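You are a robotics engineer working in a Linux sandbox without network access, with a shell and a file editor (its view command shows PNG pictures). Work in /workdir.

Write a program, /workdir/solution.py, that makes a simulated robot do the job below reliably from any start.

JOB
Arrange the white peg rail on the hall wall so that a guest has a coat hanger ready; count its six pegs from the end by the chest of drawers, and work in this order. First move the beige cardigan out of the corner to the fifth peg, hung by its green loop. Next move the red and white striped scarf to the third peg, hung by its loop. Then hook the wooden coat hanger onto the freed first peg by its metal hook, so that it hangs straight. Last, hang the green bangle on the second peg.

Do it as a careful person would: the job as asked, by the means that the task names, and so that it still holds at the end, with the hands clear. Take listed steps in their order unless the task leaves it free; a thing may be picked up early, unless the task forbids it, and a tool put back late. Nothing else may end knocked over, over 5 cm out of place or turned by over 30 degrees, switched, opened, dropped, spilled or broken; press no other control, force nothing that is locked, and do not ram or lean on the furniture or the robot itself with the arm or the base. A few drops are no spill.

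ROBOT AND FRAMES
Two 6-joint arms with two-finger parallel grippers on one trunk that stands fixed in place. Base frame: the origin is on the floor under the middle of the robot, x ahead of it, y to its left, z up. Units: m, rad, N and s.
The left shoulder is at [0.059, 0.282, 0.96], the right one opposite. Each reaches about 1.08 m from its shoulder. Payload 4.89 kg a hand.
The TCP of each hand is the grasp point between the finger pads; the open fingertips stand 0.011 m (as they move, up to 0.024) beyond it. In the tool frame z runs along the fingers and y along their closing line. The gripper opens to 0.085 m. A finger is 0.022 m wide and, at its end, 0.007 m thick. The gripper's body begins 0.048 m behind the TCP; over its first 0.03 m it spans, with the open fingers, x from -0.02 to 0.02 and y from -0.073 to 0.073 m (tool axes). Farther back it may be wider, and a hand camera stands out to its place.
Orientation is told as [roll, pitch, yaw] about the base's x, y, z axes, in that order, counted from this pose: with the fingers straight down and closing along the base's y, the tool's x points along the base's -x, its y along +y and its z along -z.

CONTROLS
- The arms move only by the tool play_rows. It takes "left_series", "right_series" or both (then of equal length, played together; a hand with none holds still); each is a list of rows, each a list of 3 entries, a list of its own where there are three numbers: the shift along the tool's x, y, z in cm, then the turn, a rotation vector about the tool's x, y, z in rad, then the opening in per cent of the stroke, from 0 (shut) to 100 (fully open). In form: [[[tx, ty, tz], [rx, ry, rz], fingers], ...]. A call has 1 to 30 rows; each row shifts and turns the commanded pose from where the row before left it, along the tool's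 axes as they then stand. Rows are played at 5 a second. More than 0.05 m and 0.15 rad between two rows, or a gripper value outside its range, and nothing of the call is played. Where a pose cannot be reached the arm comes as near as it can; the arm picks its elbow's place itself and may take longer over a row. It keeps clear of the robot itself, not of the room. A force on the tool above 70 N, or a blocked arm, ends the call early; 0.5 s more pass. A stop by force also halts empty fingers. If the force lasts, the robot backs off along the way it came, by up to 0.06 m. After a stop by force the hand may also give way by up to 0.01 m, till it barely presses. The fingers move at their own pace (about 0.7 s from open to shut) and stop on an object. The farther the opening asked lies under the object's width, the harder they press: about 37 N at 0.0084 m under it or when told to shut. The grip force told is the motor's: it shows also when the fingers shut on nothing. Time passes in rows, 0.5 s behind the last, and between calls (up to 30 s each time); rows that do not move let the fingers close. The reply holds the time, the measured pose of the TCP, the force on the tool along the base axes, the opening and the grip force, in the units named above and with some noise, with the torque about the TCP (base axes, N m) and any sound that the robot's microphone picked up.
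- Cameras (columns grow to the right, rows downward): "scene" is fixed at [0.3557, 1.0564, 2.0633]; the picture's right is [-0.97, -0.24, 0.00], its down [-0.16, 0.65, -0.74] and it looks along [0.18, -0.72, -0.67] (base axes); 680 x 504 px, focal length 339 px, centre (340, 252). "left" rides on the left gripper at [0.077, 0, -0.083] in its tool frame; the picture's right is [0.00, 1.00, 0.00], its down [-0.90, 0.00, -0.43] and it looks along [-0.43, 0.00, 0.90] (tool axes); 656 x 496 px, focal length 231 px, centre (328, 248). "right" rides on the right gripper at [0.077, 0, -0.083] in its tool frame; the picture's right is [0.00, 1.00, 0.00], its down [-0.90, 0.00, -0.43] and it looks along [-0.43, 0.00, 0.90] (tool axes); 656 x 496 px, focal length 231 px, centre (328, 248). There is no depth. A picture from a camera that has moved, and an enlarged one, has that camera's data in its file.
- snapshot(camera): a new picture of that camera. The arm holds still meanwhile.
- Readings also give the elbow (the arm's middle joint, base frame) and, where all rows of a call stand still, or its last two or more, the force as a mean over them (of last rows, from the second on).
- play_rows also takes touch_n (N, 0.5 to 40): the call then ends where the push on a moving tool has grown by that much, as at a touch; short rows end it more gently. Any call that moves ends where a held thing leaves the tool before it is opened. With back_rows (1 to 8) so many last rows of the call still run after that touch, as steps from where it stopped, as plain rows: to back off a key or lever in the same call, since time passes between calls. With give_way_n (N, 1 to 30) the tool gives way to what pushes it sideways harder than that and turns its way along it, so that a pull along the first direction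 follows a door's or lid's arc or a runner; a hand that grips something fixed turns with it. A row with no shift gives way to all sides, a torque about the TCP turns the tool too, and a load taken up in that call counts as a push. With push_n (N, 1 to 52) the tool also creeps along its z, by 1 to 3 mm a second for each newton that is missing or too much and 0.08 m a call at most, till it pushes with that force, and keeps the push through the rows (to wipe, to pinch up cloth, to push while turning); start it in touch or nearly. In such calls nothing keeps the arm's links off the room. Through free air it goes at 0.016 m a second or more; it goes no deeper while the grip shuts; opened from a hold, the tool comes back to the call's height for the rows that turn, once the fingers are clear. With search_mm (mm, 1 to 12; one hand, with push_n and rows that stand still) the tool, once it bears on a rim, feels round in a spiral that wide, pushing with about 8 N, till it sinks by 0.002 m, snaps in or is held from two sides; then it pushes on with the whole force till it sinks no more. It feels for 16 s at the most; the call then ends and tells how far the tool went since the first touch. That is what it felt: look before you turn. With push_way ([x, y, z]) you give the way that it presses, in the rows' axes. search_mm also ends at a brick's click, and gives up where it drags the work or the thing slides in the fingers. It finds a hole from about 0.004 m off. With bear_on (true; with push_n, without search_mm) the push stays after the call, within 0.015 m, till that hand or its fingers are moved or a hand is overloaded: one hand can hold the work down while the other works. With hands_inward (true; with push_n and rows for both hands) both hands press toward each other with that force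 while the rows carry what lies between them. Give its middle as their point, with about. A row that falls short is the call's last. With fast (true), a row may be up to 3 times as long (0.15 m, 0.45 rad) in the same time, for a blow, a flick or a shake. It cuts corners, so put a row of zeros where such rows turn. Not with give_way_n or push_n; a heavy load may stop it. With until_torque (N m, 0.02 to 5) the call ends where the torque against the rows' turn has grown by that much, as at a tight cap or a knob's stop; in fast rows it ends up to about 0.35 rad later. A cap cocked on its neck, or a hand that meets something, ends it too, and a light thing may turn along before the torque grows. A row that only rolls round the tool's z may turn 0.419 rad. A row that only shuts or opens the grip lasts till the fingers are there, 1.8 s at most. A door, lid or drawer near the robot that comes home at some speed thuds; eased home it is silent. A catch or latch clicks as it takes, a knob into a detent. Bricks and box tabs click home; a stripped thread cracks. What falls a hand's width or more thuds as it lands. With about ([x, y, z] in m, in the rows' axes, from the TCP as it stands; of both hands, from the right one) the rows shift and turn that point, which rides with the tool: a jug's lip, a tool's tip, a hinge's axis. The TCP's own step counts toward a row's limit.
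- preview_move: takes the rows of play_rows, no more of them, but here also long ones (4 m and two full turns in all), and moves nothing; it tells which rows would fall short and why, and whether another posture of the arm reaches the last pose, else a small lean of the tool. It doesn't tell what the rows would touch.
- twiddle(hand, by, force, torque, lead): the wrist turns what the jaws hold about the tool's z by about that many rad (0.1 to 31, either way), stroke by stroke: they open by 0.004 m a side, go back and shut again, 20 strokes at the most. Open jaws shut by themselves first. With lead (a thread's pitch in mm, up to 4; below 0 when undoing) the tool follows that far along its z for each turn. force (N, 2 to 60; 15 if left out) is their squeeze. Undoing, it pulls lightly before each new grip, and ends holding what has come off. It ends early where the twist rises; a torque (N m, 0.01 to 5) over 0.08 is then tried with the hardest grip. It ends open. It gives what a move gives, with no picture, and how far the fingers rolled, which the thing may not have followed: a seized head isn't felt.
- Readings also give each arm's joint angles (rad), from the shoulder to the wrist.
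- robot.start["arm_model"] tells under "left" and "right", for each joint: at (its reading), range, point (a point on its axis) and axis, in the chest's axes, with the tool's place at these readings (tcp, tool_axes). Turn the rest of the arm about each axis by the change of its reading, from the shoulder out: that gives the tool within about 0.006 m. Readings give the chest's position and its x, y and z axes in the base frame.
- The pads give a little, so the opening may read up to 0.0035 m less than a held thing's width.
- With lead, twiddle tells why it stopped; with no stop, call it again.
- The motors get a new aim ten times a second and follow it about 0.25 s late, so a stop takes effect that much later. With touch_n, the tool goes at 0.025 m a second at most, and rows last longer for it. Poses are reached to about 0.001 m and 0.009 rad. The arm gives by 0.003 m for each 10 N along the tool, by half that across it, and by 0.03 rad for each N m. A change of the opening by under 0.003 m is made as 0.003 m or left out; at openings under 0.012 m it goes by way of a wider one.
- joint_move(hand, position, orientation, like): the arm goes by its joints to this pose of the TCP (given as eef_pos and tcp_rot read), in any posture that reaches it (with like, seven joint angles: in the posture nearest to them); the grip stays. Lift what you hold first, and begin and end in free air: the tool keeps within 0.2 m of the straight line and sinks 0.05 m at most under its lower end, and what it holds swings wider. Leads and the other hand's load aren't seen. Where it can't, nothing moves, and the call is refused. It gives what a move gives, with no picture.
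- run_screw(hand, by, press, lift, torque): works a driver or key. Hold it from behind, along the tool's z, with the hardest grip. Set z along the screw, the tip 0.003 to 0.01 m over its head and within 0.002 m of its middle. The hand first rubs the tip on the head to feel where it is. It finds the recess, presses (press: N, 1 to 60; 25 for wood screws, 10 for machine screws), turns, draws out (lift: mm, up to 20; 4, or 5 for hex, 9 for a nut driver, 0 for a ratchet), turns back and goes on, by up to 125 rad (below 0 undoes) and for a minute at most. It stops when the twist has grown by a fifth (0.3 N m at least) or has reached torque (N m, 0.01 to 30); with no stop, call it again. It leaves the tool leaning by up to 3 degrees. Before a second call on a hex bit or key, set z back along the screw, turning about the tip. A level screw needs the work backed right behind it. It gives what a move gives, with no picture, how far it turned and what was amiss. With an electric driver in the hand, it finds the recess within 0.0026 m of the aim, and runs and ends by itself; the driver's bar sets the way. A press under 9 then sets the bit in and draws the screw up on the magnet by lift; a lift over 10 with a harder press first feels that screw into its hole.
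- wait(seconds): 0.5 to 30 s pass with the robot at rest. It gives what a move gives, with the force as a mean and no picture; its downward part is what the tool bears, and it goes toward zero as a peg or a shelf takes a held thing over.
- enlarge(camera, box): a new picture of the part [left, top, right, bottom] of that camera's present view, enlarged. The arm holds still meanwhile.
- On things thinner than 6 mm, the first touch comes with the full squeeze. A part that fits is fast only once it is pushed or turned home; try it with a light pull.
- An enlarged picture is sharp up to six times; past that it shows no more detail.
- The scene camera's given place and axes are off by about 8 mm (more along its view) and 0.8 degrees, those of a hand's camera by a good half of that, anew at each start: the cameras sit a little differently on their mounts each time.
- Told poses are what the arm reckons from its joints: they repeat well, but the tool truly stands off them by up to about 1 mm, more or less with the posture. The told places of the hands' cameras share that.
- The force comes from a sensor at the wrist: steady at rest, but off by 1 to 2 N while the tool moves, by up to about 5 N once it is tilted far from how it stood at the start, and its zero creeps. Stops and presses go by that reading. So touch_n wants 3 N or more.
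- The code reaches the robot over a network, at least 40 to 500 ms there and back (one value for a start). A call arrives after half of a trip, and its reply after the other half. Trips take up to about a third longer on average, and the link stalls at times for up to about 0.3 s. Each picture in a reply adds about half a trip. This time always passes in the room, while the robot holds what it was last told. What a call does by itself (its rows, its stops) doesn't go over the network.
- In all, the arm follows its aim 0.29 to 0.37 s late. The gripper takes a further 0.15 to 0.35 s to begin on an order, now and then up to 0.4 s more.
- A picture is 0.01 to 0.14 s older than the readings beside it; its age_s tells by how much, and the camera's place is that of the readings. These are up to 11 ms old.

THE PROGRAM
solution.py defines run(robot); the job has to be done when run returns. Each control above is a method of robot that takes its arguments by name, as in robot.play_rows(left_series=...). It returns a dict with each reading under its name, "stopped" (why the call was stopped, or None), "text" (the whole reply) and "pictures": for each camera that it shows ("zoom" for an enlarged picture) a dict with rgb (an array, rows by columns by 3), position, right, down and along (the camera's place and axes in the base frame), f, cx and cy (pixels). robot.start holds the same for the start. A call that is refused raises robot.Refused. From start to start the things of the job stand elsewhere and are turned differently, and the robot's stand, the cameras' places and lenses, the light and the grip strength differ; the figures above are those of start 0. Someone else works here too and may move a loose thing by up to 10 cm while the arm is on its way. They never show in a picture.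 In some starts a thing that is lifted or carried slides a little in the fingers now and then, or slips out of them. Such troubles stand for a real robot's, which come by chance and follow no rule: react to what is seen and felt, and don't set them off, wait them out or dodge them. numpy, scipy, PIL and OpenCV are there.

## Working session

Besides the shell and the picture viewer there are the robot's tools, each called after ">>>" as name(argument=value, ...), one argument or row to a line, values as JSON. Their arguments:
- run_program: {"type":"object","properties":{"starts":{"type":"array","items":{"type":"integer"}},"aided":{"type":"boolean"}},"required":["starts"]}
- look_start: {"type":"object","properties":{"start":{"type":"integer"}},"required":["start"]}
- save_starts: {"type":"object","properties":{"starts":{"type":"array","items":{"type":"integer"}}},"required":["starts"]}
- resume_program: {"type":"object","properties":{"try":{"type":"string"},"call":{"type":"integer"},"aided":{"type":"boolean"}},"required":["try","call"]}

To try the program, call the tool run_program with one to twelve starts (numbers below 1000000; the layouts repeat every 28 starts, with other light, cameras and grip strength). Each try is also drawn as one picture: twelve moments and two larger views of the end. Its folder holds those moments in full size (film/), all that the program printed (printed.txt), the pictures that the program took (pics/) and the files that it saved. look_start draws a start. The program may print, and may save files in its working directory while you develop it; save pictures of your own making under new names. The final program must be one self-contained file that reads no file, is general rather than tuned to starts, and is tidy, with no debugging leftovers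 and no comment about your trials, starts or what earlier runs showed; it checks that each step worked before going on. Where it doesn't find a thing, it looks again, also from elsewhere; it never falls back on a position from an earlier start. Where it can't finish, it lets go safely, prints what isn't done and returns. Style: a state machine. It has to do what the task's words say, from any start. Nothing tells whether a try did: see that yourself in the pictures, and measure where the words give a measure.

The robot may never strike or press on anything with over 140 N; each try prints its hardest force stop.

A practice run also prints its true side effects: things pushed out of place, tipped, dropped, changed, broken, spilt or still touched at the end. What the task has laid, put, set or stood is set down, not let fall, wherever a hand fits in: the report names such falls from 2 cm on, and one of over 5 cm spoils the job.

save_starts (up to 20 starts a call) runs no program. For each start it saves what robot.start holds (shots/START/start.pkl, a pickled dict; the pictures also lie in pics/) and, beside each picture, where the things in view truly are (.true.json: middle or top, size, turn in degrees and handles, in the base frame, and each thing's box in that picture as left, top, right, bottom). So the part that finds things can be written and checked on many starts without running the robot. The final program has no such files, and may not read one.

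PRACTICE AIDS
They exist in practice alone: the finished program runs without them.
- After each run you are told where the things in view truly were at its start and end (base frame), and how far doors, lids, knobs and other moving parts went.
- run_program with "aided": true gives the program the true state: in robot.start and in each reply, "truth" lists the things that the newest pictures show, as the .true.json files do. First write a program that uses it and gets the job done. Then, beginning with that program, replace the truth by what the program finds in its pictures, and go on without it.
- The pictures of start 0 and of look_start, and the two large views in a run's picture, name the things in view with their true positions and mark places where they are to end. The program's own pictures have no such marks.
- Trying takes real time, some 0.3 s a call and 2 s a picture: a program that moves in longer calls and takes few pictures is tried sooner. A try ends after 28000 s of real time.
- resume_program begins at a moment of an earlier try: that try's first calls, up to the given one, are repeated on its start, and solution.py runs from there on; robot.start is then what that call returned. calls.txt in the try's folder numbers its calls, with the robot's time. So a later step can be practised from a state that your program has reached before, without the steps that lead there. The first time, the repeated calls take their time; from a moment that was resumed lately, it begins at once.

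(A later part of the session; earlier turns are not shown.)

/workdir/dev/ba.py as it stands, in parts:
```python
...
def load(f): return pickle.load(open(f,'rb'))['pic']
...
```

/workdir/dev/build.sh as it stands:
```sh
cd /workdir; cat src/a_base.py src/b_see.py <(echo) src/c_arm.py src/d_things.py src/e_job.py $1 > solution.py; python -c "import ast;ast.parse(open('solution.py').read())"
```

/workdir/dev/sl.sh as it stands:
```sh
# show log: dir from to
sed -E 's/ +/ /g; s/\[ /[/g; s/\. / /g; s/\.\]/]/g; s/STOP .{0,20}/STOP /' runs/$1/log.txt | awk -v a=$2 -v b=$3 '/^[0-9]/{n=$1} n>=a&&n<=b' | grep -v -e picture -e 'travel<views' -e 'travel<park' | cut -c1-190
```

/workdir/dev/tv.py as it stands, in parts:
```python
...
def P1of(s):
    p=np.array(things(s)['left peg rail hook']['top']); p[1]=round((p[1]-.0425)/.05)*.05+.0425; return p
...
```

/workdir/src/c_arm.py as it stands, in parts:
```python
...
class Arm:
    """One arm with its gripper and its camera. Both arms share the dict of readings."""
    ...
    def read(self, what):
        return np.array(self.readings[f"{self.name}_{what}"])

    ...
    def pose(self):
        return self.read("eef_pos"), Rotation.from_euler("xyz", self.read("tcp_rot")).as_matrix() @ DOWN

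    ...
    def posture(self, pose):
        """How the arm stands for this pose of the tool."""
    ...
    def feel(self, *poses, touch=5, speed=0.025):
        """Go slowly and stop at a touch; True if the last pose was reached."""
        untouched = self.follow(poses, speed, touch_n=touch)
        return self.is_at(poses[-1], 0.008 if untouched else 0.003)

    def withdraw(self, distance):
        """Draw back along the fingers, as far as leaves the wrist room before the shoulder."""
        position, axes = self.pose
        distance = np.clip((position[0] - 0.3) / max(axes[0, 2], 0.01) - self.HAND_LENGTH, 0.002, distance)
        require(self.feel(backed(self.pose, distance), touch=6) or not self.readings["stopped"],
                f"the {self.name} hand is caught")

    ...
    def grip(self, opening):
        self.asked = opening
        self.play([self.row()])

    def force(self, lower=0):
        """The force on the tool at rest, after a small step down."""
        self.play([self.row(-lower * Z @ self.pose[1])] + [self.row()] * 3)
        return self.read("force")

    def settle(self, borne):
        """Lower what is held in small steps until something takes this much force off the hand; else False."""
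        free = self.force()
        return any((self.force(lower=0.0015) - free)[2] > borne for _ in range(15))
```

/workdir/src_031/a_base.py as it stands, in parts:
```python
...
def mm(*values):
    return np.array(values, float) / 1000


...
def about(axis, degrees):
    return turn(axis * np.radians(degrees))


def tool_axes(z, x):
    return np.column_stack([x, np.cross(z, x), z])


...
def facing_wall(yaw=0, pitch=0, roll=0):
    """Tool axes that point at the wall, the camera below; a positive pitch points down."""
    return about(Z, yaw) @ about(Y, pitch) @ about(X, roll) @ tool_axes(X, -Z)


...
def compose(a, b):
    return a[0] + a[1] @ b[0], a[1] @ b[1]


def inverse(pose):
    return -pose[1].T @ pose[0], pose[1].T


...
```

>>> run_program(
  starts=[57,62,65,71,72,73,74,75],
  aided=true,
)

```text
start 57: the program ran to its end; ended at 293 s after 137 calls; force stops 0; side effects: bangle tipped; picture: runs/033_start57/film.png
truly, at the start (base frame, m): cardigan middle [0.751, -0.51, 1.118], turned 86.0 degrees; fifth peg rail hook top [0.796, -0.357, 1.563], turned -90.0 degrees; scarf middle [0.783, 0.132, 1.116], turned -90.0 degrees; third peg rail hook top [0.796, -0.107, 1.563], turned -90.0 degrees; wooden hanger middle [0.489, 0.52, 0.807], turned 90.0 degrees; left peg rail hook top [0.796, 0.143, 1.563], turned -90.0 degrees; bangle middle [0.667, 0.617, 0.806], turned -21.0 degrees; second peg rail hook top [0.796, 0.018, 1.563], turned -90.0 degrees
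truly, at the end (base frame, m): cardigan middle [0.752, -0.382, 1.112], turned 86.0 degrees; fifth peg rail hook top [0.796, -0.357, 1.563], turned -90.0 degrees; scarf middle [0.781, -0.109, 1.118], turned -90.0 degrees; third peg rail hook top [0.796, -0.107, 1.563], turned -90.0 degrees; wooden hanger middle [0.82, 0.142, 1.446], turned -90.0 degrees; left peg rail hook top [0.796, 0.143, 1.563], turned -90.0 degrees; bangle middle [0.785, 0.018, 1.532], turned -115.0 degrees; second peg rail hook top [0.796, 0.018, 1.563], turned -90.0 degrees
truly, parts that move: speaker key slides from 0 (shut) to 4 (open) mm: -0 at the start, -0 to -0 on the way, -0 at the end; play key slides from 0 (shut) to 4 (open) mm: -0 at the start, -0 to -0 on the way, -0 at the end; erase key slides from 0 (shut) to 4 (open) mm: -0 at the start, -0 to -0 on the way, -0 at the end

start 62: the program ran to its end; ended at 302 s after 145 calls; force stops 0; side effects: none; picture: runs/033_start62/film.png
truly, at the start (base frame, m): cardigan middle [0.751, -0.51, 1.118], turned 86.0 degrees; fifth peg rail hook top [0.796, -0.357, 1.563], turned -90.0 degrees; scarf middle [0.783, 0.132, 1.116], turned -90.0 degrees; third peg rail hook top [0.796, -0.107, 1.563], turned -90.0 degrees; wooden hanger middle [0.571, 0.572, 0.807], turned -1.0 degrees; left peg rail hook top [0.796, 0.143, 1.563], turned -90.0 degrees; bangle middle [0.713, 0.369, 0.806], turned -125.0 degrees; second peg rail hook top [0.796, 0.018, 1.563], turned -90.0 degrees
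truly, at the end (base frame, m): cardigan middle [0.752, -0.38, 1.112], turned 86.0 degrees; fifth peg rail hook top [0.796, -0.357, 1.563], turned -90.0 degrees; scarf middle [0.777, -0.112, 1.116], turned -89.0 degrees; third peg rail hook top [0.796, -0.107, 1.563], turned -90.0 degrees; wooden hanger middle [0.824, 0.141, 1.447], turned -90.0 degrees; left peg rail hook top [0.796, 0.143, 1.563], turned -90.0 degrees; bangle middle [0.802, 0.016, 1.53], turned -102.0 degrees; second peg rail hook top [0.796, 0.018, 1.563], turned -90.0 degrees
TAKE bangle: the fingers did not get a good grip

start 65: the program ran to its end; ended at 335 s after 161 calls; force stops 0; side effects: bangle tipped; picture: runs/033_start65/film.png
truly, at the start (base frame, m): cardigan middle [0.801, -0.46, 1.118], turned 86.0 degrees; fifth peg rail hook top [0.846, -0.307, 1.563], turned -90.0 degrees; scarf middle [0.833, 0.182, 1.116], turned -90.0 degrees; third peg rail hook top [0.846, -0.057, 1.563], turned -90.0 degrees; wooden hanger middle [0.553, 0.502, 0.807], turned 95.0 degrees; left peg rail hook top [0.846, 0.193, 1.563], turned -90.0 degrees; bangle middle [0.789, 0.622, 0.806], turned -4.0 degrees; second peg rail hook top [0.846, 0.068, 1.563], turned -90.0 degrees
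truly, at the end (base frame, m): cardigan middle [0.802, -0.334, 1.114], turned 86.0 degrees; fifth peg rail hook top [0.846, -0.307, 1.563], turned -90.0 degrees; scarf middle [0.831, -0.058, 1.117], turned -90.0 degrees; third peg rail hook top [0.846, -0.057, 1.563], turned -90.0 degrees; wooden hanger middle [0.872, 0.192, 1.447], turned -91.0 degrees; left peg rail hook top [0.846, 0.193, 1.563], turned -90.0 degrees; bangle middle [0.834, 0.068, 1.532], turned -116.0 degrees; second peg rail hook top [0.846, 0.068, 1.563], turned -90.0 degrees
truly, parts that move: hall chest top right drawer slides from 0 (shut) to 320 (open) mm: 0 at the start, 0 to 0 on the way, 0 at the end; hall chest middle right drawer slides from 0 (shut) to 320 (open) mm: 0 at the start, 0 to 0 on the way, 0 at the end
HANG bangle: the left arm did not get through: stopped in row 7 (left hand): the held thing left the tool; the commanded pose is now the measured one

start 71: the program ran to its end; ended at 363 s after 161 calls; force stops 0; side effects: bangle tipped; picture: runs/033_start71/film.png
truly, at the start (base frame, m): cardigan middle [0.801, -0.51, 1.118], turned 86.0 degrees; fifth peg rail hook top [0.846, -0.357, 1.563], turned -90.0 degrees; scarf middle [0.833, 0.132, 1.116], turned -90.0 degrees; third peg rail hook top [0.846, -0.107, 1.563], turned -90.0 degrees; wooden hanger middle [0.539, 0.52, 0.807], turned 90.0 degrees; left peg rail hook top [0.846, 0.143, 1.563], turned -90.0 degrees; bangle middle [0.749, 0.581, 0.806], turned -60.0 degrees; second peg rail hook top [0.846, 0.018, 1.563], turned -90.0 degrees
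truly, at the end (base frame, m): cardigan middle [0.802, -0.381, 1.112], turned 86.0 degrees; fifth peg rail hook top [0.846, -0.357, 1.563], turned -90.0 degrees; scarf middle [0.83, -0.115, 1.115], turned -90.0 degrees; third peg rail hook top [0.846, -0.107, 1.563], turned -90.0 degrees; wooden hanger middle [0.87, 0.14, 1.446], turned -89.0 degrees; left peg rail hook top [0.846, 0.143, 1.563], turned -90.0 degrees; bangle middle [0.836, 0.018, 1.532], turned -115.0 degrees; second peg rail hook top [0.846, 0.018, 1.563], turned -90.0 degrees
HANG coat hanger: the left arm did not get through: stopped in row 4 (left hand): the held thing left the tool; the commanded pose is now the measured one

start 72: the program ran to its end; ended at 317 s after 137 calls; force stops 0; side effects: none; picture: runs/033_start72/film.png
truly, at the start (base frame, m): cardigan middle [0.751, -0.51, 1.118], turned 86.0 degrees; fifth peg rail hook top [0.796, -0.357, 1.563], turned -90.0 degrees; scarf middle [0.783, 0.132, 1.116], turned -90.0 degrees; third peg rail hook top [0.796, -0.107, 1.563], turned -90.0 degrees; wooden hanger middle [0.545, 0.641, 0.807], turned 80.0 degrees; left peg rail hook top [0.796, 0.143, 1.563], turned -90.0 degrees; bangle middle [0.773, 0.594, 0.806], turned -87.0 degrees; second peg rail hook top [0.796, 0.018, 1.563], turned -90.0 degrees
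truly, at the end (base frame, m): cardigan middle [0.753, -0.381, 1.115], turned 86.0 degrees; fifth peg rail hook top [0.796, -0.357, 1.563], turned -90.0 degrees; scarf middle [0.777, -0.113, 1.116], turned -90.0 degrees; third peg rail hook top [0.796, -0.107, 1.563], turned -90.0 degrees; wooden hanger middle [0.821, 0.14, 1.446], turned -90.0 degrees; left peg rail hook top [0.796, 0.143, 1.563], turned -90.0 degrees; bangle middle [0.799, 0.016, 1.53], turned -84.0 degrees; second peg rail hook top [0.796, 0.018, 1.563], turned -90.0 degrees
truly, parts that move: hall chest top right drawer slides from 0 (shut) to 320 (open) mm: 0 at the start, 0 to 0 on the way, 0 at the end; hall chest middle right drawer slides from 0 (shut) to 320 (open) mm: 0 at the start, 0 to 0 on the way, 0 at the end

start 73: the program ran to its end; ended at 349 s after 136 calls; force stops 0; side effects: bangle tipped; picture: runs/033_start73/film.png
truly, at the start (base frame, m): cardigan middle [0.751, -0.51, 1.118], turned 86.0 degrees; fifth peg rail hook top [0.796, -0.357, 1.563], turned -90.0 degrees; scarf middle [0.783, 0.132, 1.116], turned -90.0 degrees; third peg rail hook top [0.796, -0.107, 1.563], turned -90.0 degrees; wooden hanger middle [0.471, 0.598, 0.807], turned -94.0 degrees; left peg rail hook top [0.796, 0.143, 1.563], turned -90.0 degrees; bangle middle [0.719, 0.466, 0.806], turned 71.0 degrees; second peg rail hook top [0.796, 0.018, 1.563], turned -90.0 degrees
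truly, at the end (base frame, m): cardigan middle [0.752, -0.382, 1.114], turned 86.0 degrees; fifth peg rail hook top [0.796, -0.357, 1.563], turned -90.0 degrees; scarf middle [0.775, -0.112, 1.116], turned -90.0 degrees; third peg rail hook top [0.796, -0.107, 1.563], turned -90.0 degrees; wooden hanger middle [0.82, 0.14, 1.446], turned -90.0 degrees; left peg rail hook top [0.796, 0.143, 1.563], turned -90.0 degrees; bangle middle [0.782, 0.018, 1.532], turned 67.0 degrees; second peg rail hook top [0.796, 0.018, 1.563], turned -90.0 degrees
truly, parts that move: erase key slides from 0 (shut) to 4 (open) mm: -0 at the start, -0 to -0 on the way, -0 at the end; play key slides from 0 (shut) to 4 (open) mm: -0 at the start, -0 to -0 on the way, -0 at the end; speaker key slides from 0 (shut) to 4 (open) mm: -0 at the start, -0 to -0 on the way, -0 at the end; phone pound key slides from 0 (shut) to 4 (open) mm: -0 at the start, -0 to -0 on the way, -0 at the end; phone nine key slides from 0 (shut) to 4 (open) mm: -0 at the start, -0 to -0 on the way, -0 at the end; phone six key slides from 0 (shut) to 4 (open) mm: -0 at the start, -0 to -0 on the way, -0 at the end

start 74: the program ran to its end; ended at 309 s after 141 calls; force stops 0; side effects: bangle tipped; picture: runs/033_start74/film.png
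truly, at the start (base frame, m): cardigan middle [0.801, -0.46, 1.118], turned 86.0 degrees; fifth peg rail hook top [0.846, -0.307, 1.563], turned -90.0 degrees; scarf middle [0.833, 0.182, 1.116], turned -90.0 degrees; third peg rail hook top [0.846, -0.057, 1.563], turned -90.0 degrees; wooden hanger middle [0.533, 0.548, 0.807], turned 90.0 degrees; left peg rail hook top [0.846, 0.193, 1.563], turned -90.0 degrees; bangle middle [0.835, 0.483, 0.806], turned -31.0 degrees; second peg rail hook top [0.846, 0.068, 1.563], turned -90.0 degrees
truly, at the end (base frame, m): cardigan middle [0.802, -0.333, 1.112], turned 86.0 degrees; fifth peg rail hook top [0.846, -0.307, 1.563], turned -90.0 degrees; scarf middle [0.829, -0.066, 1.116], turned -90.0 degrees; third peg rail hook top [0.846, -0.057, 1.563], turned -90.0 degrees; wooden hanger middle [0.873, 0.192, 1.446], turned -90.0 degrees; left peg rail hook top [0.846, 0.193, 1.563], turned -90.0 degrees; bangle middle [0.832, 0.068, 1.532], turned -113.0 degrees; second peg rail hook top [0.846, 0.068, 1.563], turned -90.0 degrees

start 75: the program ran to its end; ended at 284 s after 134 calls; force stops 0; side effects: bangle tipped; picture: runs/033_start75/film.png
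truly, at the start (base frame, m): cardigan middle [0.751, -0.46, 1.118], turned 86.0 degrees; fifth peg rail hook top [0.796, -0.307, 1.563], turned -90.0 degrees; scarf middle [0.783, 0.182, 1.116], turned -90.0 degrees; third peg rail hook top [0.796, -0.057, 1.563], turned -90.0 degrees; wooden hanger middle [0.47, 0.532, 0.807], turned 92.0 degrees; left peg rail hook top [0.796, 0.193, 1.563], turned -90.0 degrees; bangle middle [0.734, 0.591, 0.806], turned 177.0 degrees; second peg rail hook top [0.796, 0.068, 1.563], turned -90.0 degrees
truly, at the end (base frame, m): cardigan middle [0.752, -0.331, 1.114], turned 86.0 degrees; fifth peg rail hook top [0.796, -0.307, 1.563], turned -90.0 degrees; scarf middle [0.779, -0.064, 1.116], turned -90.0 degrees; third peg rail hook top [0.796, -0.057, 1.563], turned -90.0 degrees; wooden hanger middle [0.818, 0.19, 1.447], turned -90.0 degrees; left peg rail hook top [0.796, 0.193, 1.563], turned -90.0 degrees; bangle middle [0.782, 0.069, 1.532], turned 69.0 degrees; second peg rail hook top [0.796, 0.068, 1.563], turned -90.0 degrees
truly, parts that move: hall chest top right drawer slides from 0 (shut) to 320 (open) mm: 0 at the start, 0 to 0 on the way, 0 at the end; hall chest middle right drawer slides from 0 (shut) to 320 (open) mm: 0 at the start, 0 to 0 on the way, 0 at the end
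```

```bash
cd /workdir && python dev/sm.py 033
```

```text
033_start57 R-1,-0,-1 .81 (-27,-0,-29) G64.1 S9/6N .75 (-12,2,-36) .98 (-15,-0,-28) G58.7 S4/7N .94 (-17,2,-27) f.81 p.58 G37.1 m.52 slide[-0,-2,3 -2,-1,-0]e[4,2,1] S8/5N .91 (28,-2,-30 t0.4 h233) f.98 p.95 G4.7 m.74 slide[-4,2,-1 0,3,2]e[-2,-2,-1] S4/3N .83 (-18,6,-33) .74 (-12,2,-36) .94 (-18,3,-27) .91 (27,-1,-30 t0.3 -89.4])
033_start62 R-1,1,-0 .86 (-25,-1,-28) G64.1 S8/8N .75 (-10,4,-37) .98 (-14,-0,-27) G59.2 S6/6N .96 (-18,6,-27) f.85 p.52 G37.3 m.58 slide[-5,1,-0 1,0,-0]e[0,-2,2] S5/4N .85 (35,2,-29 t-2.5 h253) f.97 p.91 G0.0 f.88 p.92 G8.8 m.73 slide[2,1,1 -3,0,0]e[-0,1,2] S1/3N .81 (9,-3,-32) .74 (-10,3,-37) .96 (-18,6,-27) .85 (36,3,-28 t-2.5 -89.2])
033_start65 R-1,-0,0 .75 (-27,-0,-27) G64.4 STOP@22:feel<hook_on<hang S9/6N .76 (-15,0,-33) .97 (-13,-1,-27) G58.4 S5/7N .95 (-18,3,-27) f.85 p.59 G37.6 m.51 slide[4,1,-1 7,-3,0]e[1,-1,0] S8/5N .83 (33,5,-29 t-3.5 h260) f.98 p.92 G8.4 STOP@106:move<travel<hang .26 .26 .22 f.81 p.92 G8.0 m.74 slide[-1,2,-2 -0,4,0]e[-2,-1,0] S5/4N .85 (-20,6,-32) .72 (-15,-0,-34) .94 (-18,3,-27) .84 (30,6,-28 t-3.6 -90.7])
033_start71 R-1,0,0 .73 (-27,-0,-28) G64.0 S11/4N .72 (-13,3,-35) .97 (-15,-0,-27) G59.2 S7/8N .97 (-17,4,-27) f.81 p.62 G37.6 STOP@73:move<travel<hang .07 .04 .06 f.83 p.61 G37.2 m.44 slide[2,-0,-0 -2,-1,-1]e[4,-1,0] S8/3N .75 (33,1,-29 t-2.3 h253) f.97 p.93 G5.6 m.65 slide[-4,2,3 -1,3,0]e[-3,-1,0] S3/2N .80 (-18,7,-31) .68 (-12,2,-35) .97 (-17,4,-27) .76 (31,1,-28 t-2.2 -88.3])
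033_start72 R-0,1,-0 .70 (-27,-0,-28) G64.1 STOP@22:feel<hook_on<hang S9/7N .73 (-16,2,-32) .97 (-14,0,-28) G59.3 S7/4N .97 (-15,3,-28) f.93 p.61 G37.2 m.48 slide[0,-1,2 -1,-1,0]e[3,2,1] S7/4N .67 (33,-9,-34 t-1.9 h248) f.94 p.91 G9.6 m.62 slide[2,1,-1 -4,-2,-0]e[-1,2,1] S2/3N .80 (7,-2,-32) .72 (-15,2,-34) .97 (-15,4,-28) .64 (31,-8,-34 t-2.0 -87.9])
033_start73 R-1,-0,-0 .86 (-28,-1,-28) G64.1 S10/6N .75 (-14,1,-34) .97 (-14,-1,-28) G59.1 S6/4N .96 (-16,4,-28) f.82 p.54 G37.5 m.46 slide[1,-1,1 -1,-1,0]e[2,-0,1] S7/4N .82 (26,2,-29 t-2.2 h251) f.75 p.90 G4.8 m.62 slide[1,0,4 -6,3,-0]e[2,0,3] S2/3N .78 (-21,6,-31) .77 (-14,2,-34) .97 (-16,4,-29) .81 (26,1,-29 t-2.2 -89.3])
033_start74 R-0,0,0 .76 (-28,0,-28) G64.0 STOP@22:feel<hook_on<hang S12/5N .70 (-12,1,-37) .97 (-15,0,-28) G58.7 S6/3N .97 (-16,2,-28) f.85 p.57 G37.2 m.42 slide[-1,-0,3 -1,-0,-0]e[3,2,1] S9/5N .77 (31,-0,-28 t0.1 h236) f.47 f.95 p.89 G7.9 m.59 slide[3,2,2 -7,4,0]e[-1,2,3] S1/3N .80 (-21,6,-31) .66 (-13,1,-37) .97 (-16,2,-27) .77 (33,-0,-29 t0.0 -88.8])
033_start75 R-1,-1,-1 .88 (-26,-1,-28) G64.0 S9/4N .79 (-14,0,-34) .98 (-14,-0,-28) G59.2 S6/4N .96 (-17,2,-28) f.91 p.56 G37.6 m.60 slide[3,0,2 4,-6,-0]e[4,-0,1] S7/4N .82 (23,3,-29 t-2.1 h251) f.95 p.93 G8.8 m.70 slide[-1,1,3 -2,2,-1]e[2,-0,2] STOP@110:feel<hook_on<hang S1/2N .81 (-21,7,-31) .78 (-14,0,-34) .97 (-16,1,-28) .81 (24,1,-29 t-1.9 -89.7])
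```

View /workdir/runs/033_start57/film.png

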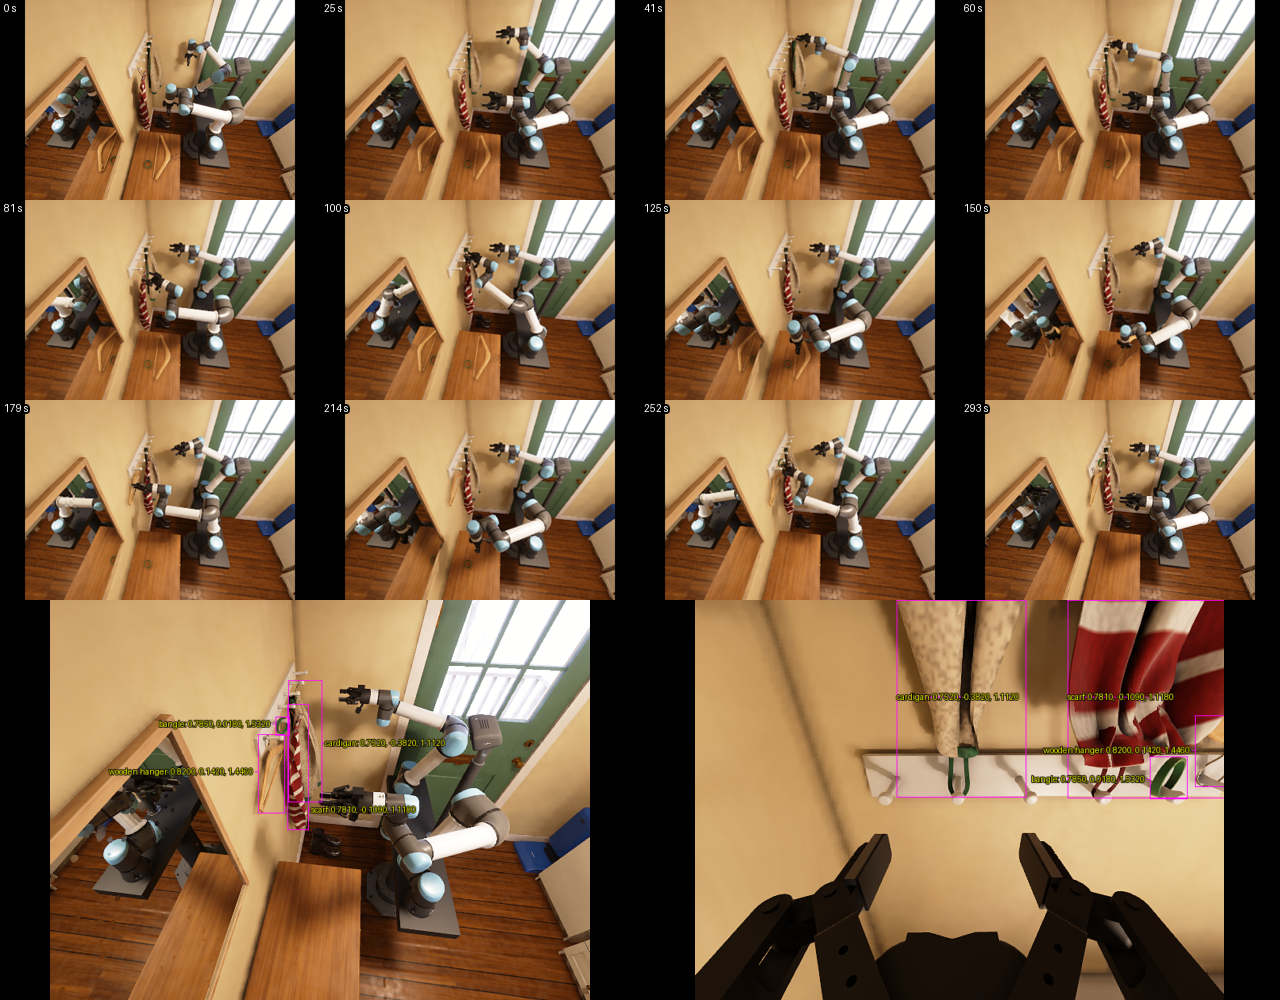

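```bash
cd /workdir && grep -rl "side effects" runs | head -3; bash dev/sl.sh 033_start57 102 120 | cut -c1-170; echo; bash dev/sl.sh 033_start72 108 118 | cut -c1-170; sed -n 104,109p runs/033_start57/calls.txt
```

```text
102 226s l feel<pick<take [-159.5 475.7 -739.5] F [-0.4 -0.4 1 ] op 24.5 | true [-129 474.5 -757 ] -21.0 0 h12 STOP ft hand): the force on the tool changed by as much 
103 227s l move<pick<take [-159.6 475.7 -738.6] F [-0.1 -0.2 0.2] op 24.5 | true [-129 474.5 -757 ] -21.0 0 h12 
104 228s l grip<grip<pick [-159.5 475.8 -738.5] F [0 0 0.5] op 4.7 | true [-127 474.5 -757 ] -22.0 0 h12 
105 235s l move<travel<hang [-171.6 44.3 -147.7] F [-3.2 1.7 1.7] op 4.7 | true [-161 22.5 -119 ] -112.0 94 h104 
106 237s l move<travel<hang [-109.4 -107.3 -42.2] F [-3.9 1.6 1.6] op 4.7 | true [-102 -130.5 -13 ] -119.0 95 h105 
 search measure_grasp<_m<hang 0.74 [-111.2 -106.4 -42.4] [84.4 -30.1 66.8] 
 fit measure_grasp<_m<hang 0.71 [-112.2 -110.8 -42.7] [82.6 -31.9 71 ] | true [-102 -130.5 -13 ] -119.0 95 h105
 slide [-4 1.9 -1 ] [0.3 3.4 2.2] middle [-104.2 -132.6 -13.6] | true [-102 -130.5 -13 ] -119.0 95 h105
109 239s l move<hook_on<hang [-104.9 -100 -39.8] F [-3.5 1.7 1.5] op 4.7 | true [-98 -123.5 -11 ] -122.0 94 h105 
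110 242s l feel<thread<hook_on [-44 -100.7 -41 ] F [-3.2 1.9 1.4] op 4.7 | true [-37 -123.5 -12 ] -122.0 94 h105 
111 244s l feel<hook_on<hang [-21.2 -100.5 -54.4] F [-3.2 1.5 1.5] op 4.7 | true [-14 -123.5 -25 ] -122.0 94 h105 
112 246s l force<settle<hook_on [-21.6 -100.6 -54.1] F [-3.3 1.5 1.8] op 4.7 | true [-15 -123.5 -25 ] -122.0 94 h104 
113 247s l force<settle [-21.5 -101.1 -55.5] F [-2.5 0.7 3 ] op 4.7 | true [-14 -123.5 -26 ] -121.0 93 h105 
114 249s l force<settle [-21.1 -101.2 -57.3] F [-2.6 0.5 3.4] op 4.7 | true [-13 -124.5 -28 ] -120.0 92 h105 
115 250s l force<settle [-21.1 -100.9 -57.8] F [-2.7 -0.3 4.4] op 4.7 | true [-13 -124.5 -29 ] -119.0 92 h105 
116 252s l grip<release<hook_on [-22 -101 -58.9] F [-3.2 1.9 1.8] op 24.1 | true [-11 -124.5 -31 ] -115.0 89 h104 
117 257s l feel<withdraw<release [-118.4 -47.2 -65.4] F [-2.6 1.1 1.8] op 24.1 | true [-11 -124.5 -31 ] -115.0 89 h104 

 search measure_grasp<_m<hang 0.62 [-107.7 -100 -38.4] [77.4 -29.8 66.9] 
 fit measure_grasp<_m<hang 0.56 [-108.5 -100 -37.9] [78.1 -29.6 65 ] | true [-102 -123.5 -9 ] -113.0 97 h102
 slide [2 0.7 -0.7] [-4.2 -1.6 -0.5] middle [-103.4 -121.3 -7.8] | true [-102 -123.5 -9 ] -113.0 97 h102
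110 257s l move<hook_on<hang [-108.4 -103.8 -41.4] F [1.6 -1.8 -0.5] op 9.6 | true [-99 -126.5 -12 ] -111.0 94 h102 
111 260s l feel<thread<hook_on [-45.7 -104.1 -43.1] F [1.4 -2.1 -0.5] op 9.6 | true [-37 -126.5 -14 ] -111.0 94 h102 
112 262s l feel<hook_on<hang [-23.6 -104.9 -55.1] F [1.7 -2.2 -0.6] op 9.6 | true [-15 -127.5 -26 ] -111.0 94 h102 
113 264s l force<settle<hook_on [-23.6 -104.9 -55.3] F [1.7 -2.3 -0.7] op 9.6 | true [-15 -127.5 -26 ] -111.0 94 h102 
114 266s l force<settle [-23.8 -104.8 -56.3] F [1.3 -2.3 -0.3] op 9.6 | true [-15 -127.5 -27 ] -111.0 94 h102 
115 268s l force<settle [-23.7 -105.3 -57.7] F [2.3 -3.2 2.5] op 9.6 | true [-14 -127.5 -28 ] -111.0 94 h102 
116 269s l grip<release<hook_on [-23.8 -104.8 -58 ] F [1.6 -2.5 -0.2] op 24.5 | true [3 -126.5 -33 ] -84.0 86 h105 
117 274s l feel<withdraw<release [-123.7 -60.3 -66.8] F [1.6 -2.3 -0.3] op 24.5 | true [3 -126.5 -33 ] -84.0 86 h105 
104 228.0 s play_rows
105 234.7 s play_rows
106 236.7 s play_rows
107 236.8 s snapshot
108 237.0 s snapshot
109 238.6 s play_rows
```

```bash
cd /workdir && cat > dev/m5.py <<'E'

def run(robot):
    rd=dict(robot.start); a=Arm(robot,'left',rd); a.asked=0; P=np.array([.796,.0175,1.563])
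    T=lambda:[(np.round((np.array(t['centre'])-P)*1000).tolist(),t['yaw'],t['tilt']) for t in rd['truth'] if t['name']=='bangle']
    g=compose(inverse((P+mm(-98,1.5,-11),np.eye(3))),a.pose); R=about(Z,YAW)
    for e in ((-100,0,-10),(-38,0,-12),(DEEP,0,-24)): a.feel(compose((P+mm(*e),R),g))
    a.settle(1.6); print(T()); a.grip(.024); print(T()); a.withdraw(.11); a.force(); a.force(); print(T())
E
(echo "YAW,DEEP=0,5"; cat dev/m5.py) > /tmp/x.py; bash dev/build.sh /tmp/x.py
```

```text
(no output)
```

>>> resume_program(
  try="033_start57",
  call=109,
  aided=true,
)

```text
start 57: the program ran to its end; ended at 269 s after 15 calls; force stops 0; side effects: bangle tipped; picture: runs/034_start57/film.png
truly, at the start (base frame, m): cardigan middle [0.751, -0.51, 1.118], turned 86.0 degrees; fifth peg rail hook top [0.796, -0.357, 1.563], turned -90.0 degrees; scarf middle [0.783, 0.132, 1.116], turned -90.0 degrees; third peg rail hook top [0.796, -0.107, 1.563], turned -90.0 degrees; wooden hanger middle [0.489, 0.52, 0.807], turned 90.0 degrees; left peg rail hook top [0.796, 0.143, 1.563], turned -90.0 degrees; bangle middle [0.667, 0.617, 0.806], turned -21.0 degrees; second peg rail hook top [0.796, 0.018, 1.563], turned -90.0 degrees
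truly, at the end (base frame, m): cardigan middle [0.752, -0.382, 1.112], turned 86.0 degrees; fifth peg rail hook top [0.796, -0.357, 1.563], turned -90.0 degrees; scarf middle [0.781, -0.109, 1.118], turned -90.0 degrees; third peg rail hook top [0.796, -0.107, 1.563], turned -90.0 degrees; wooden hanger middle [0.82, 0.142, 1.446], turned -90.0 degrees; left peg rail hook top [0.796, 0.143, 1.563], turned -90.0 degrees; bangle middle [0.8, 0.018, 1.531], turned -117.0 degrees; second peg rail hook top [0.796, 0.018, 1.563], turned -90.0 degrees
truly, parts that move: hall chest top right drawer slides from 0 (shut) to 320 (open) mm: 0 at the start, 0 to 0 on the way, 0 at the end; hall chest middle right drawer slides from 0 (shut) to 320 (open) mm: 0 at the start, 0 to 0 on the way, 0 at the end
[([2.0, -2.0, -31.0], -121.0, 93)]
[([4.0, 0.0, -32.0], -117.0, 90)]
[([4.0, 0.0, -32.0], -117.0, 90)]
```

```bash
cd /workdir && (echo "YAW,DEEP=29,-16"; cat dev/m5.py) > /tmp/x.py; bash dev/build.sh /tmp/x.py
```

```text
(no output)
```

>>> resume_program(
  try="033_start57",
  call=109,
  aided=true,
)

```text
start 57: the program ran to its end; ended at 268 s after 12 calls; force stops 0; side effects: bangle tipped; picture: runs/035_start57/film.png
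truly, at the start (base frame, m): cardigan middle [0.751, -0.51, 1.118], turned 86.0 degrees; fifth peg rail hook top [0.796, -0.357, 1.563], turned -90.0 degrees; scarf middle [0.783, 0.132, 1.116], turned -90.0 degrees; third peg rail hook top [0.796, -0.107, 1.563], turned -90.0 degrees; wooden hanger middle [0.489, 0.52, 0.807], turned 90.0 degrees; left peg rail hook top [0.796, 0.143, 1.563], turned -90.0 degrees; bangle middle [0.667, 0.617, 0.806], turned -21.0 degrees; second peg rail hook top [0.796, 0.018, 1.563], turned -90.0 degrees
truly, at the end (base frame, m): cardigan middle [0.752, -0.382, 1.112], turned 86.0 degrees; fifth peg rail hook top [0.796, -0.357, 1.563], turned -90.0 degrees; scarf middle [0.781, -0.109, 1.118], turned -90.0 degrees; third peg rail hook top [0.796, -0.107, 1.563], turned -90.0 degrees; wooden hanger middle [0.82, 0.142, 1.446], turned -90.0 degrees; left peg rail hook top [0.796, 0.143, 1.563], turned -90.0 degrees; bangle middle [0.783, 0.017, 1.531], turned -85.0 degrees; second peg rail hook top [0.796, 0.018, 1.563], turned -90.0 degrees
[([-16.0, 0.0, -28.0], -93.0, 94)]
[([-13.0, -1.0, -32.0], -85.0, 84)]
[([-13.0, -1.0, -32.0], -85.0, 84)]
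```

```bash
cd /workdir && for d in runs/032* runs/033*; do echo "$d $(grep 'grip<grip<pick' $d/log.txt | tail -1 | sed 's/.*op//') -> $(grep 'feel<withdraw<release' $d/log.txt | tail -1 | sed 's/.*true//')"; done; (echo "YAW,DEEP=29,5"; cat dev/m5.py) > /tmp/x.py; bash dev/build.sh /tmp/x.py; python - <<'E'
import json
for t in json.load(open('/workdir/shots/1/pics/000_scene.true.json'))['things']: print(t)
E
```

```text
runs/032_start14  9.6 | true [-175.   448.5 -757. ] 44.0 0 h12   ->  [  -4.  -127.5  -32. ] 62.0 85 h83  
runs/032_start2  6.8 | true [-217.   423.5 -757. ] -163.0 180 h12   ->  [ -12.  -124.5  -31. ] 75.0 91 h85  
runs/032_start39  8.8 | true [-121.   482.5 -757. ] -7.0 1 h13   ->  [ -13.  -123.5  -31. ] -112.0 88 h103  
runs/032_start40  9.3 | true [-155.   419.5 -757. ] 128.0 0 h12   ->  [  -2.  -125.5  -33. ] 81.0 87 h75  
runs/032_start41  9.2 | true [ -64.   213.5 -757. ] -92.0 0 h12   ->  [  10.  -126.5  -34. ] -82.0 86 h104  
runs/032_start5  7.9 | true [ -37.   384.5 -757. ] 102.0 0 h12   ->  [  -9.  -124.5  -31. ] 62.0 89 h85  
runs/033_start57  4.7 | true [-127.   474.5 -757. ] -22.0 0 h12   ->  [ -11.  -124.5  -31. ] -115.0 89 h104  
runs/033_start62  8.8 | true [ -57.   312.5 -757. ] -127.0 0 h12   ->  [   6.  -126.5  -33. ] -102.0 87 h82  
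runs/033_start65  8.0 | true [ -56.   413.5 -757. ] -32.0 0 h12   ->  [ -12.  -124.5  -31. ] -116.0 89 h103  
runs/033_start71  5.6 | true [ -96.   435.5 -757. ] -66.0 0 h12   ->  [ -10.  -124.5  -31. ] -115.0 89 h86  
runs/033_start72  9.6 | true [ -20.   448.5 -755. ] -90.0 2 h15   ->  [   3.  -126.5  -33. ] -84.0 86 h105  
runs/033_start73  4.8 | true [ -76.   321.5 -757. ] 67.0 0 h12   ->  [ -14.  -124.5  -31. ] 67.0 89 h104  
runs/033_start74  7.9 | true [  -7.   288.5 -755. ] -33.0 4 h19   ->  [ -14.  -124.5  -31. ] -113.0 89 h104  
runs/033_start75  8.8 | true [ -61.   396.5 -757. ] 173.0 0 h12   ->  [ -14.  -123.5  -31. ] 69.0 88 h103  
{'name': 'cardigan', 'centre': [0.751, -0.51, 1.118], 'size': [0.229, 0.836, 0.175], 'yaw': 86.0, 'tilt': 93, 'foot_top_z': [0.658, 1.578], 'handles': [[0.804, -0.488, 1.498]], 'box': [371, 103, 415, 276]}
{'name': 'fifth peg rail hook', 'top': [0.796, -0.357, 1.563], 'size': [0.008, 0.015], 'yaw': -90.0}
{'name': 'scarf', 'centre': [0.783, 0.132, 1.116], 'size': [0.198, 0.864, 0.133], 'yaw': -90.0, 'tilt': 103, 'foot_top_z': [0.663, 1.569], 'handles': [[0.743, 0.148, 1.481]], 'box': [273, 141, 317, 347]}
{'name': 'third peg rail hook', 'top': [0.796, -0.107, 1.563], 'size': [0.008, 0.015], 'yaw': -90.0}
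{'name': 'wooden hanger', 'centre': [0.489, 0.52, 0.807], 'size': [0.439, 0.232, 0.014], 'yaw': 90.0, 'tilt': 0, 'foot_top_z': [0.8, 0.814], 'box': [203, 367, 311, 467]}
{'name': 'left peg rail hook', 'top': [0.796, 0.143, 1.563], 'size': [0.008, 0.015], 'yaw': -90.0}
{'name': 'bangle', 'centre': [0.667, 0.617, 0.806], 'size': [0.074, 0.074, 0.012], 'yaw': -21.0, 'tilt': 0, 'foot_top_z': [0.8, 0.812], 'box': [208, 404, 232, 428]}
{'name': 'second peg rail hook', 'top': [0.796, 0.018, 1.563], 'size': [0.008, 0.015], 'yaw': -90.0}
```

>>> resume_program(
  try="033_start57",
  call=109,
  aided=true,
)

```text
start 57: the program ran to its end; ended at 274 s after 15 calls; force stops 0; side effects: none; picture: runs/036_start57/film.png
truly, at the start (base frame, m): cardigan middle [0.751, -0.51, 1.118], turned 86.0 degrees; fifth peg rail hook top [0.796, -0.357, 1.563], turned -90.0 degrees; scarf middle [0.783, 0.132, 1.116], turned -90.0 degrees; third peg rail hook top [0.796, -0.107, 1.563], turned -90.0 degrees; wooden hanger middle [0.489, 0.52, 0.807], turned 90.0 degrees; left peg rail hook top [0.796, 0.143, 1.563], turned -90.0 degrees; bangle middle [0.667, 0.617, 0.806], turned -21.0 degrees; second peg rail hook top [0.796, 0.018, 1.563], turned -90.0 degrees
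truly, at the end (base frame, m): cardigan middle [0.752, -0.382, 1.112], turned 86.0 degrees; fifth peg rail hook top [0.796, -0.357, 1.563], turned -90.0 degrees; scarf middle [0.781, -0.109, 1.118], turned -90.0 degrees; third peg rail hook top [0.796, -0.107, 1.563], turned -90.0 degrees; wooden hanger middle [0.82, 0.142, 1.446], turned -90.0 degrees; left peg rail hook top [0.796, 0.143, 1.563], turned -90.0 degrees; bangle middle [0.803, 0.018, 1.529], turned -88.0 degrees; second peg rail hook top [0.796, 0.018, 1.563], turned -90.0 degrees
[([4.0, 0.0, -31.0], -93.0, 94)]
[([7.0, 0.0, -34.0], -88.0, 84)]
[([7.0, 0.0, -34.0], -88.0, 84)]
```

```bash
cd /workdir && (echo "YAW,DEEP=29,26"; cat dev/m5.py) > /tmp/x.py; bash dev/build.sh /tmp/x.py; python - <<'E'
exec(open('/workdir/dev/tv.py').read())
import collections
S=collections.defaultdict(list)
for L in range(28): S[tuple(np.round(P1of(L)[:2],4).tolist())].append(L)
a=Arm(None,'left',{}); r=Arm(None,'right',{})
g=(mm(-32,0,19),tool_axes(-Z,Y))
for k in sorted(S):
    P=np.array([k[0],k[1]-.125,1.563]); o=[]
    for roll in (120,90):
      for yaw in (0,-10,-26):
        o.append(round(1000*a.posture(compose((P+mm(15,0,-27),facing_wall(yaw,-5,roll)@tool_axes(-Z,Y).T),g)).stretch))
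    print(k,S[k],o,[round(1000*r.posture((P+mm(-12,0,-60),facing_wall(y,0))).stretch) for y in (0,15)],[round(1000*a.posture((P+mm(-12,0,-60),facing_wall(y,p))).stretch) for y,p in ((0,0),(-15,0),(0,-25),(-20,-25))])
E
```

```text
(0.746, 0.0925) [0, 13, 26] [751, 728, 712, 758, 733, 711] [718, 691] [755, 724, 763, 719]
(0.746, 0.1425) [3] [722, 702, 690, 729, 706, 689] [746, 716] [726, 698, 730, 692]
(0.746, 0.1925) [5, 11, 25] [696, 679, 671, 701, 682, 669] [776, 743] [699, 675, 700, 669]
(0.796, 0.0925) [8, 27] [781, 761, 746, 789, 765, 746] [749, 724] [784, 755, 795, 755]
(0.796, 0.1425) [1, 6, 16, 17, 21, 22, 23, 24] [754, 736, 726, 760, 739, 724] [776, 748] [757, 731, 764, 730]
(0.796, 0.1925) [2, 7, 10, 19] [729, 713, 708, 734, 716, 706] [805, 774] [731, 709, 735, 707]
(0.846, 0.0925) [4] [814, 795, 783, 821, 799, 782] [782, 759] [816, 789, 829, 792]
(0.846, 0.1425) [12, 15, 20] [788, 771, 763, 794, 774, 761] [808, 781] [790, 765, 799, 768]
(0.846, 0.1925) [9, 18] [764, 750, 747, 769, 752, 744] [836, 807] [765, 744, 772, 747]
(0.896, 0.0425) [14] [876, 856, 842, 884, 860, 842] [794, 776] [877, 849, 895, 857]
```

>>> resume_program(
  try="033_start57",
  call=109,
  aided=true,
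)

```text
start 57: the program ran to its end; ended at 276 s after 16 calls; force stops 1, the hardest at 87 N; side effects: none; picture: runs/037_start57/film.png
truly, at the start (base frame, m): cardigan middle [0.751, -0.51, 1.118], turned 86.0 degrees; fifth peg rail hook top [0.796, -0.357, 1.563], turned -90.0 degrees; scarf middle [0.783, 0.132, 1.116], turned -90.0 degrees; third peg rail hook top [0.796, -0.107, 1.563], turned -90.0 degrees; wooden hanger middle [0.489, 0.52, 0.807], turned 90.0 degrees; left peg rail hook top [0.796, 0.143, 1.563], turned -90.0 degrees; bangle middle [0.667, 0.617, 0.806], turned -21.0 degrees; second peg rail hook top [0.796, 0.018, 1.563], turned -90.0 degrees
truly, at the end (base frame, m): cardigan middle [0.752, -0.382, 1.112], turned 86.0 degrees; fifth peg rail hook top [0.796, -0.357, 1.563], turned -90.0 degrees; scarf middle [0.781, -0.109, 1.118], turned -90.0 degrees; third peg rail hook top [0.796, -0.107, 1.563], turned -90.0 degrees; wooden hanger middle [0.82, 0.142, 1.446], turned -90.0 degrees; left peg rail hook top [0.796, 0.143, 1.563], turned -90.0 degrees; bangle middle [0.811, 0.02, 1.528], turned -92.0 degrees; second peg rail hook top [0.796, 0.018, 1.563], turned -90.0 degrees
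[([11.0, -1.0, -32.0], -93.0, 95)]
[([15.0, 2.0, -35.0], -92.0, 85)]
[([15.0, 2.0, -35.0], -92.0, 85)]
```

```bash
cd /workdir && cat > dev/m5.py <<'E'

def run(robot):
    rd=dict(robot.start); a=Arm(robot,'left',rd); a.asked=0; P=np.array([.796,.0175,1.563])
    T=lambda w:print(w,np.round((a.pose[0]-P)*1000).tolist(),np.round(a.read('force'),1).tolist(),round(a.opening*1000),[(np.round((np.array(t['centre'])-P)*1000).tolist(),t['yaw'],t['tilt']) for t in rd['truth'] if t['name']=='bangle'],(rd['stopped'] or '')[:60])
    g=compose(inverse((P+mm(-98,1.5,-11),np.eye(3))),a.pose); R=about(Z,YAW-26)@about(Y,PITCH)@about(X,ROLL)@about(Z,26)
    for e in ((-100,0,-10),(-38,0,-12),(-16,0,-24),(DEEP,0,-27)): a.feel(compose((P+mm(*e),R),g))
    T('in'); a.settle(1.6); T('settled')
    for o in (.014,.019,.024):
        a.grip(o); T('open')
        if np.linalg.norm(a.read('force'))>15: break
    a.withdraw(.11); T('out')
E
(echo "YAW,PITCH,ROLL,DEEP=29,0,0,26"; cat dev/m5.py) > /tmp/x.py; bash dev/build.sh /tmp/x.py
```

```text
(no output)
```

>>> resume_program(
  try="033_start57",
  call=109,
  aided=true,
)

```text
start 57: the program ran to its end; ended at 274 s after 15 calls; force stops 0; side effects: none; picture: runs/038_start57/film.png
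truly, at the start (base frame, m): cardigan middle [0.751, -0.51, 1.118], turned 86.0 degrees; fifth peg rail hook top [0.796, -0.357, 1.563], turned -90.0 degrees; scarf middle [0.783, 0.132, 1.116], turned -90.0 degrees; third peg rail hook top [0.796, -0.107, 1.563], turned -90.0 degrees; wooden hanger middle [0.489, 0.52, 0.807], turned 90.0 degrees; left peg rail hook top [0.796, 0.143, 1.563], turned -90.0 degrees; bangle middle [0.667, 0.617, 0.806], turned -21.0 degrees; second peg rail hook top [0.796, 0.018, 1.563], turned -90.0 degrees
truly, at the end (base frame, m): cardigan middle [0.752, -0.382, 1.112], turned 86.0 degrees; fifth peg rail hook top [0.796, -0.357, 1.563], turned -90.0 degrees; scarf middle [0.781, -0.109, 1.118], turned -90.0 degrees; third peg rail hook top [0.796, -0.107, 1.563], turned -90.0 degrees; wooden hanger middle [0.82, 0.142, 1.446], turned -90.0 degrees; left peg rail hook top [0.796, 0.143, 1.563], turned -90.0 degrees; bangle middle [0.817, 0.018, 1.528], turned -90.0 degrees; second peg rail hook top [0.796, 0.018, 1.563], turned -90.0 degrees
in [1.0, 16.0, -57.0] [-3.8, 1.6, -0.4] 5 [([18.0, -2.0, -28.0], -93.0, 94)] stopped in row 9 (left hand): the force on the tool changed 
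settled [0.0, 17.0, -62.0] [-3.6, 1.9, 4.8] 5 [([17.0, -1.0, -33.0], -93.0, 94)] 
open [1.0, 17.0, -63.0] [-3.5, 1.2, 2.0] 14 [([21.0, 0.0, -35.0], -90.0, 87)] 
open [1.0, 17.0, -63.0] [-3.3, 1.5, 2.3] 19 [([21.0, 0.0, -35.0], -90.0, 87)] 
open [1.0, 17.0, -63.0] [-3.4, 1.3, 2.2] 24 [([21.0, 0.0, -35.0], -90.0, 87)] 
out [-109.0, 17.0, -70.0] [-3.3, 2.0, 2.2] 24 [([21.0, 0.0, -35.0], -90.0, 87)]
```

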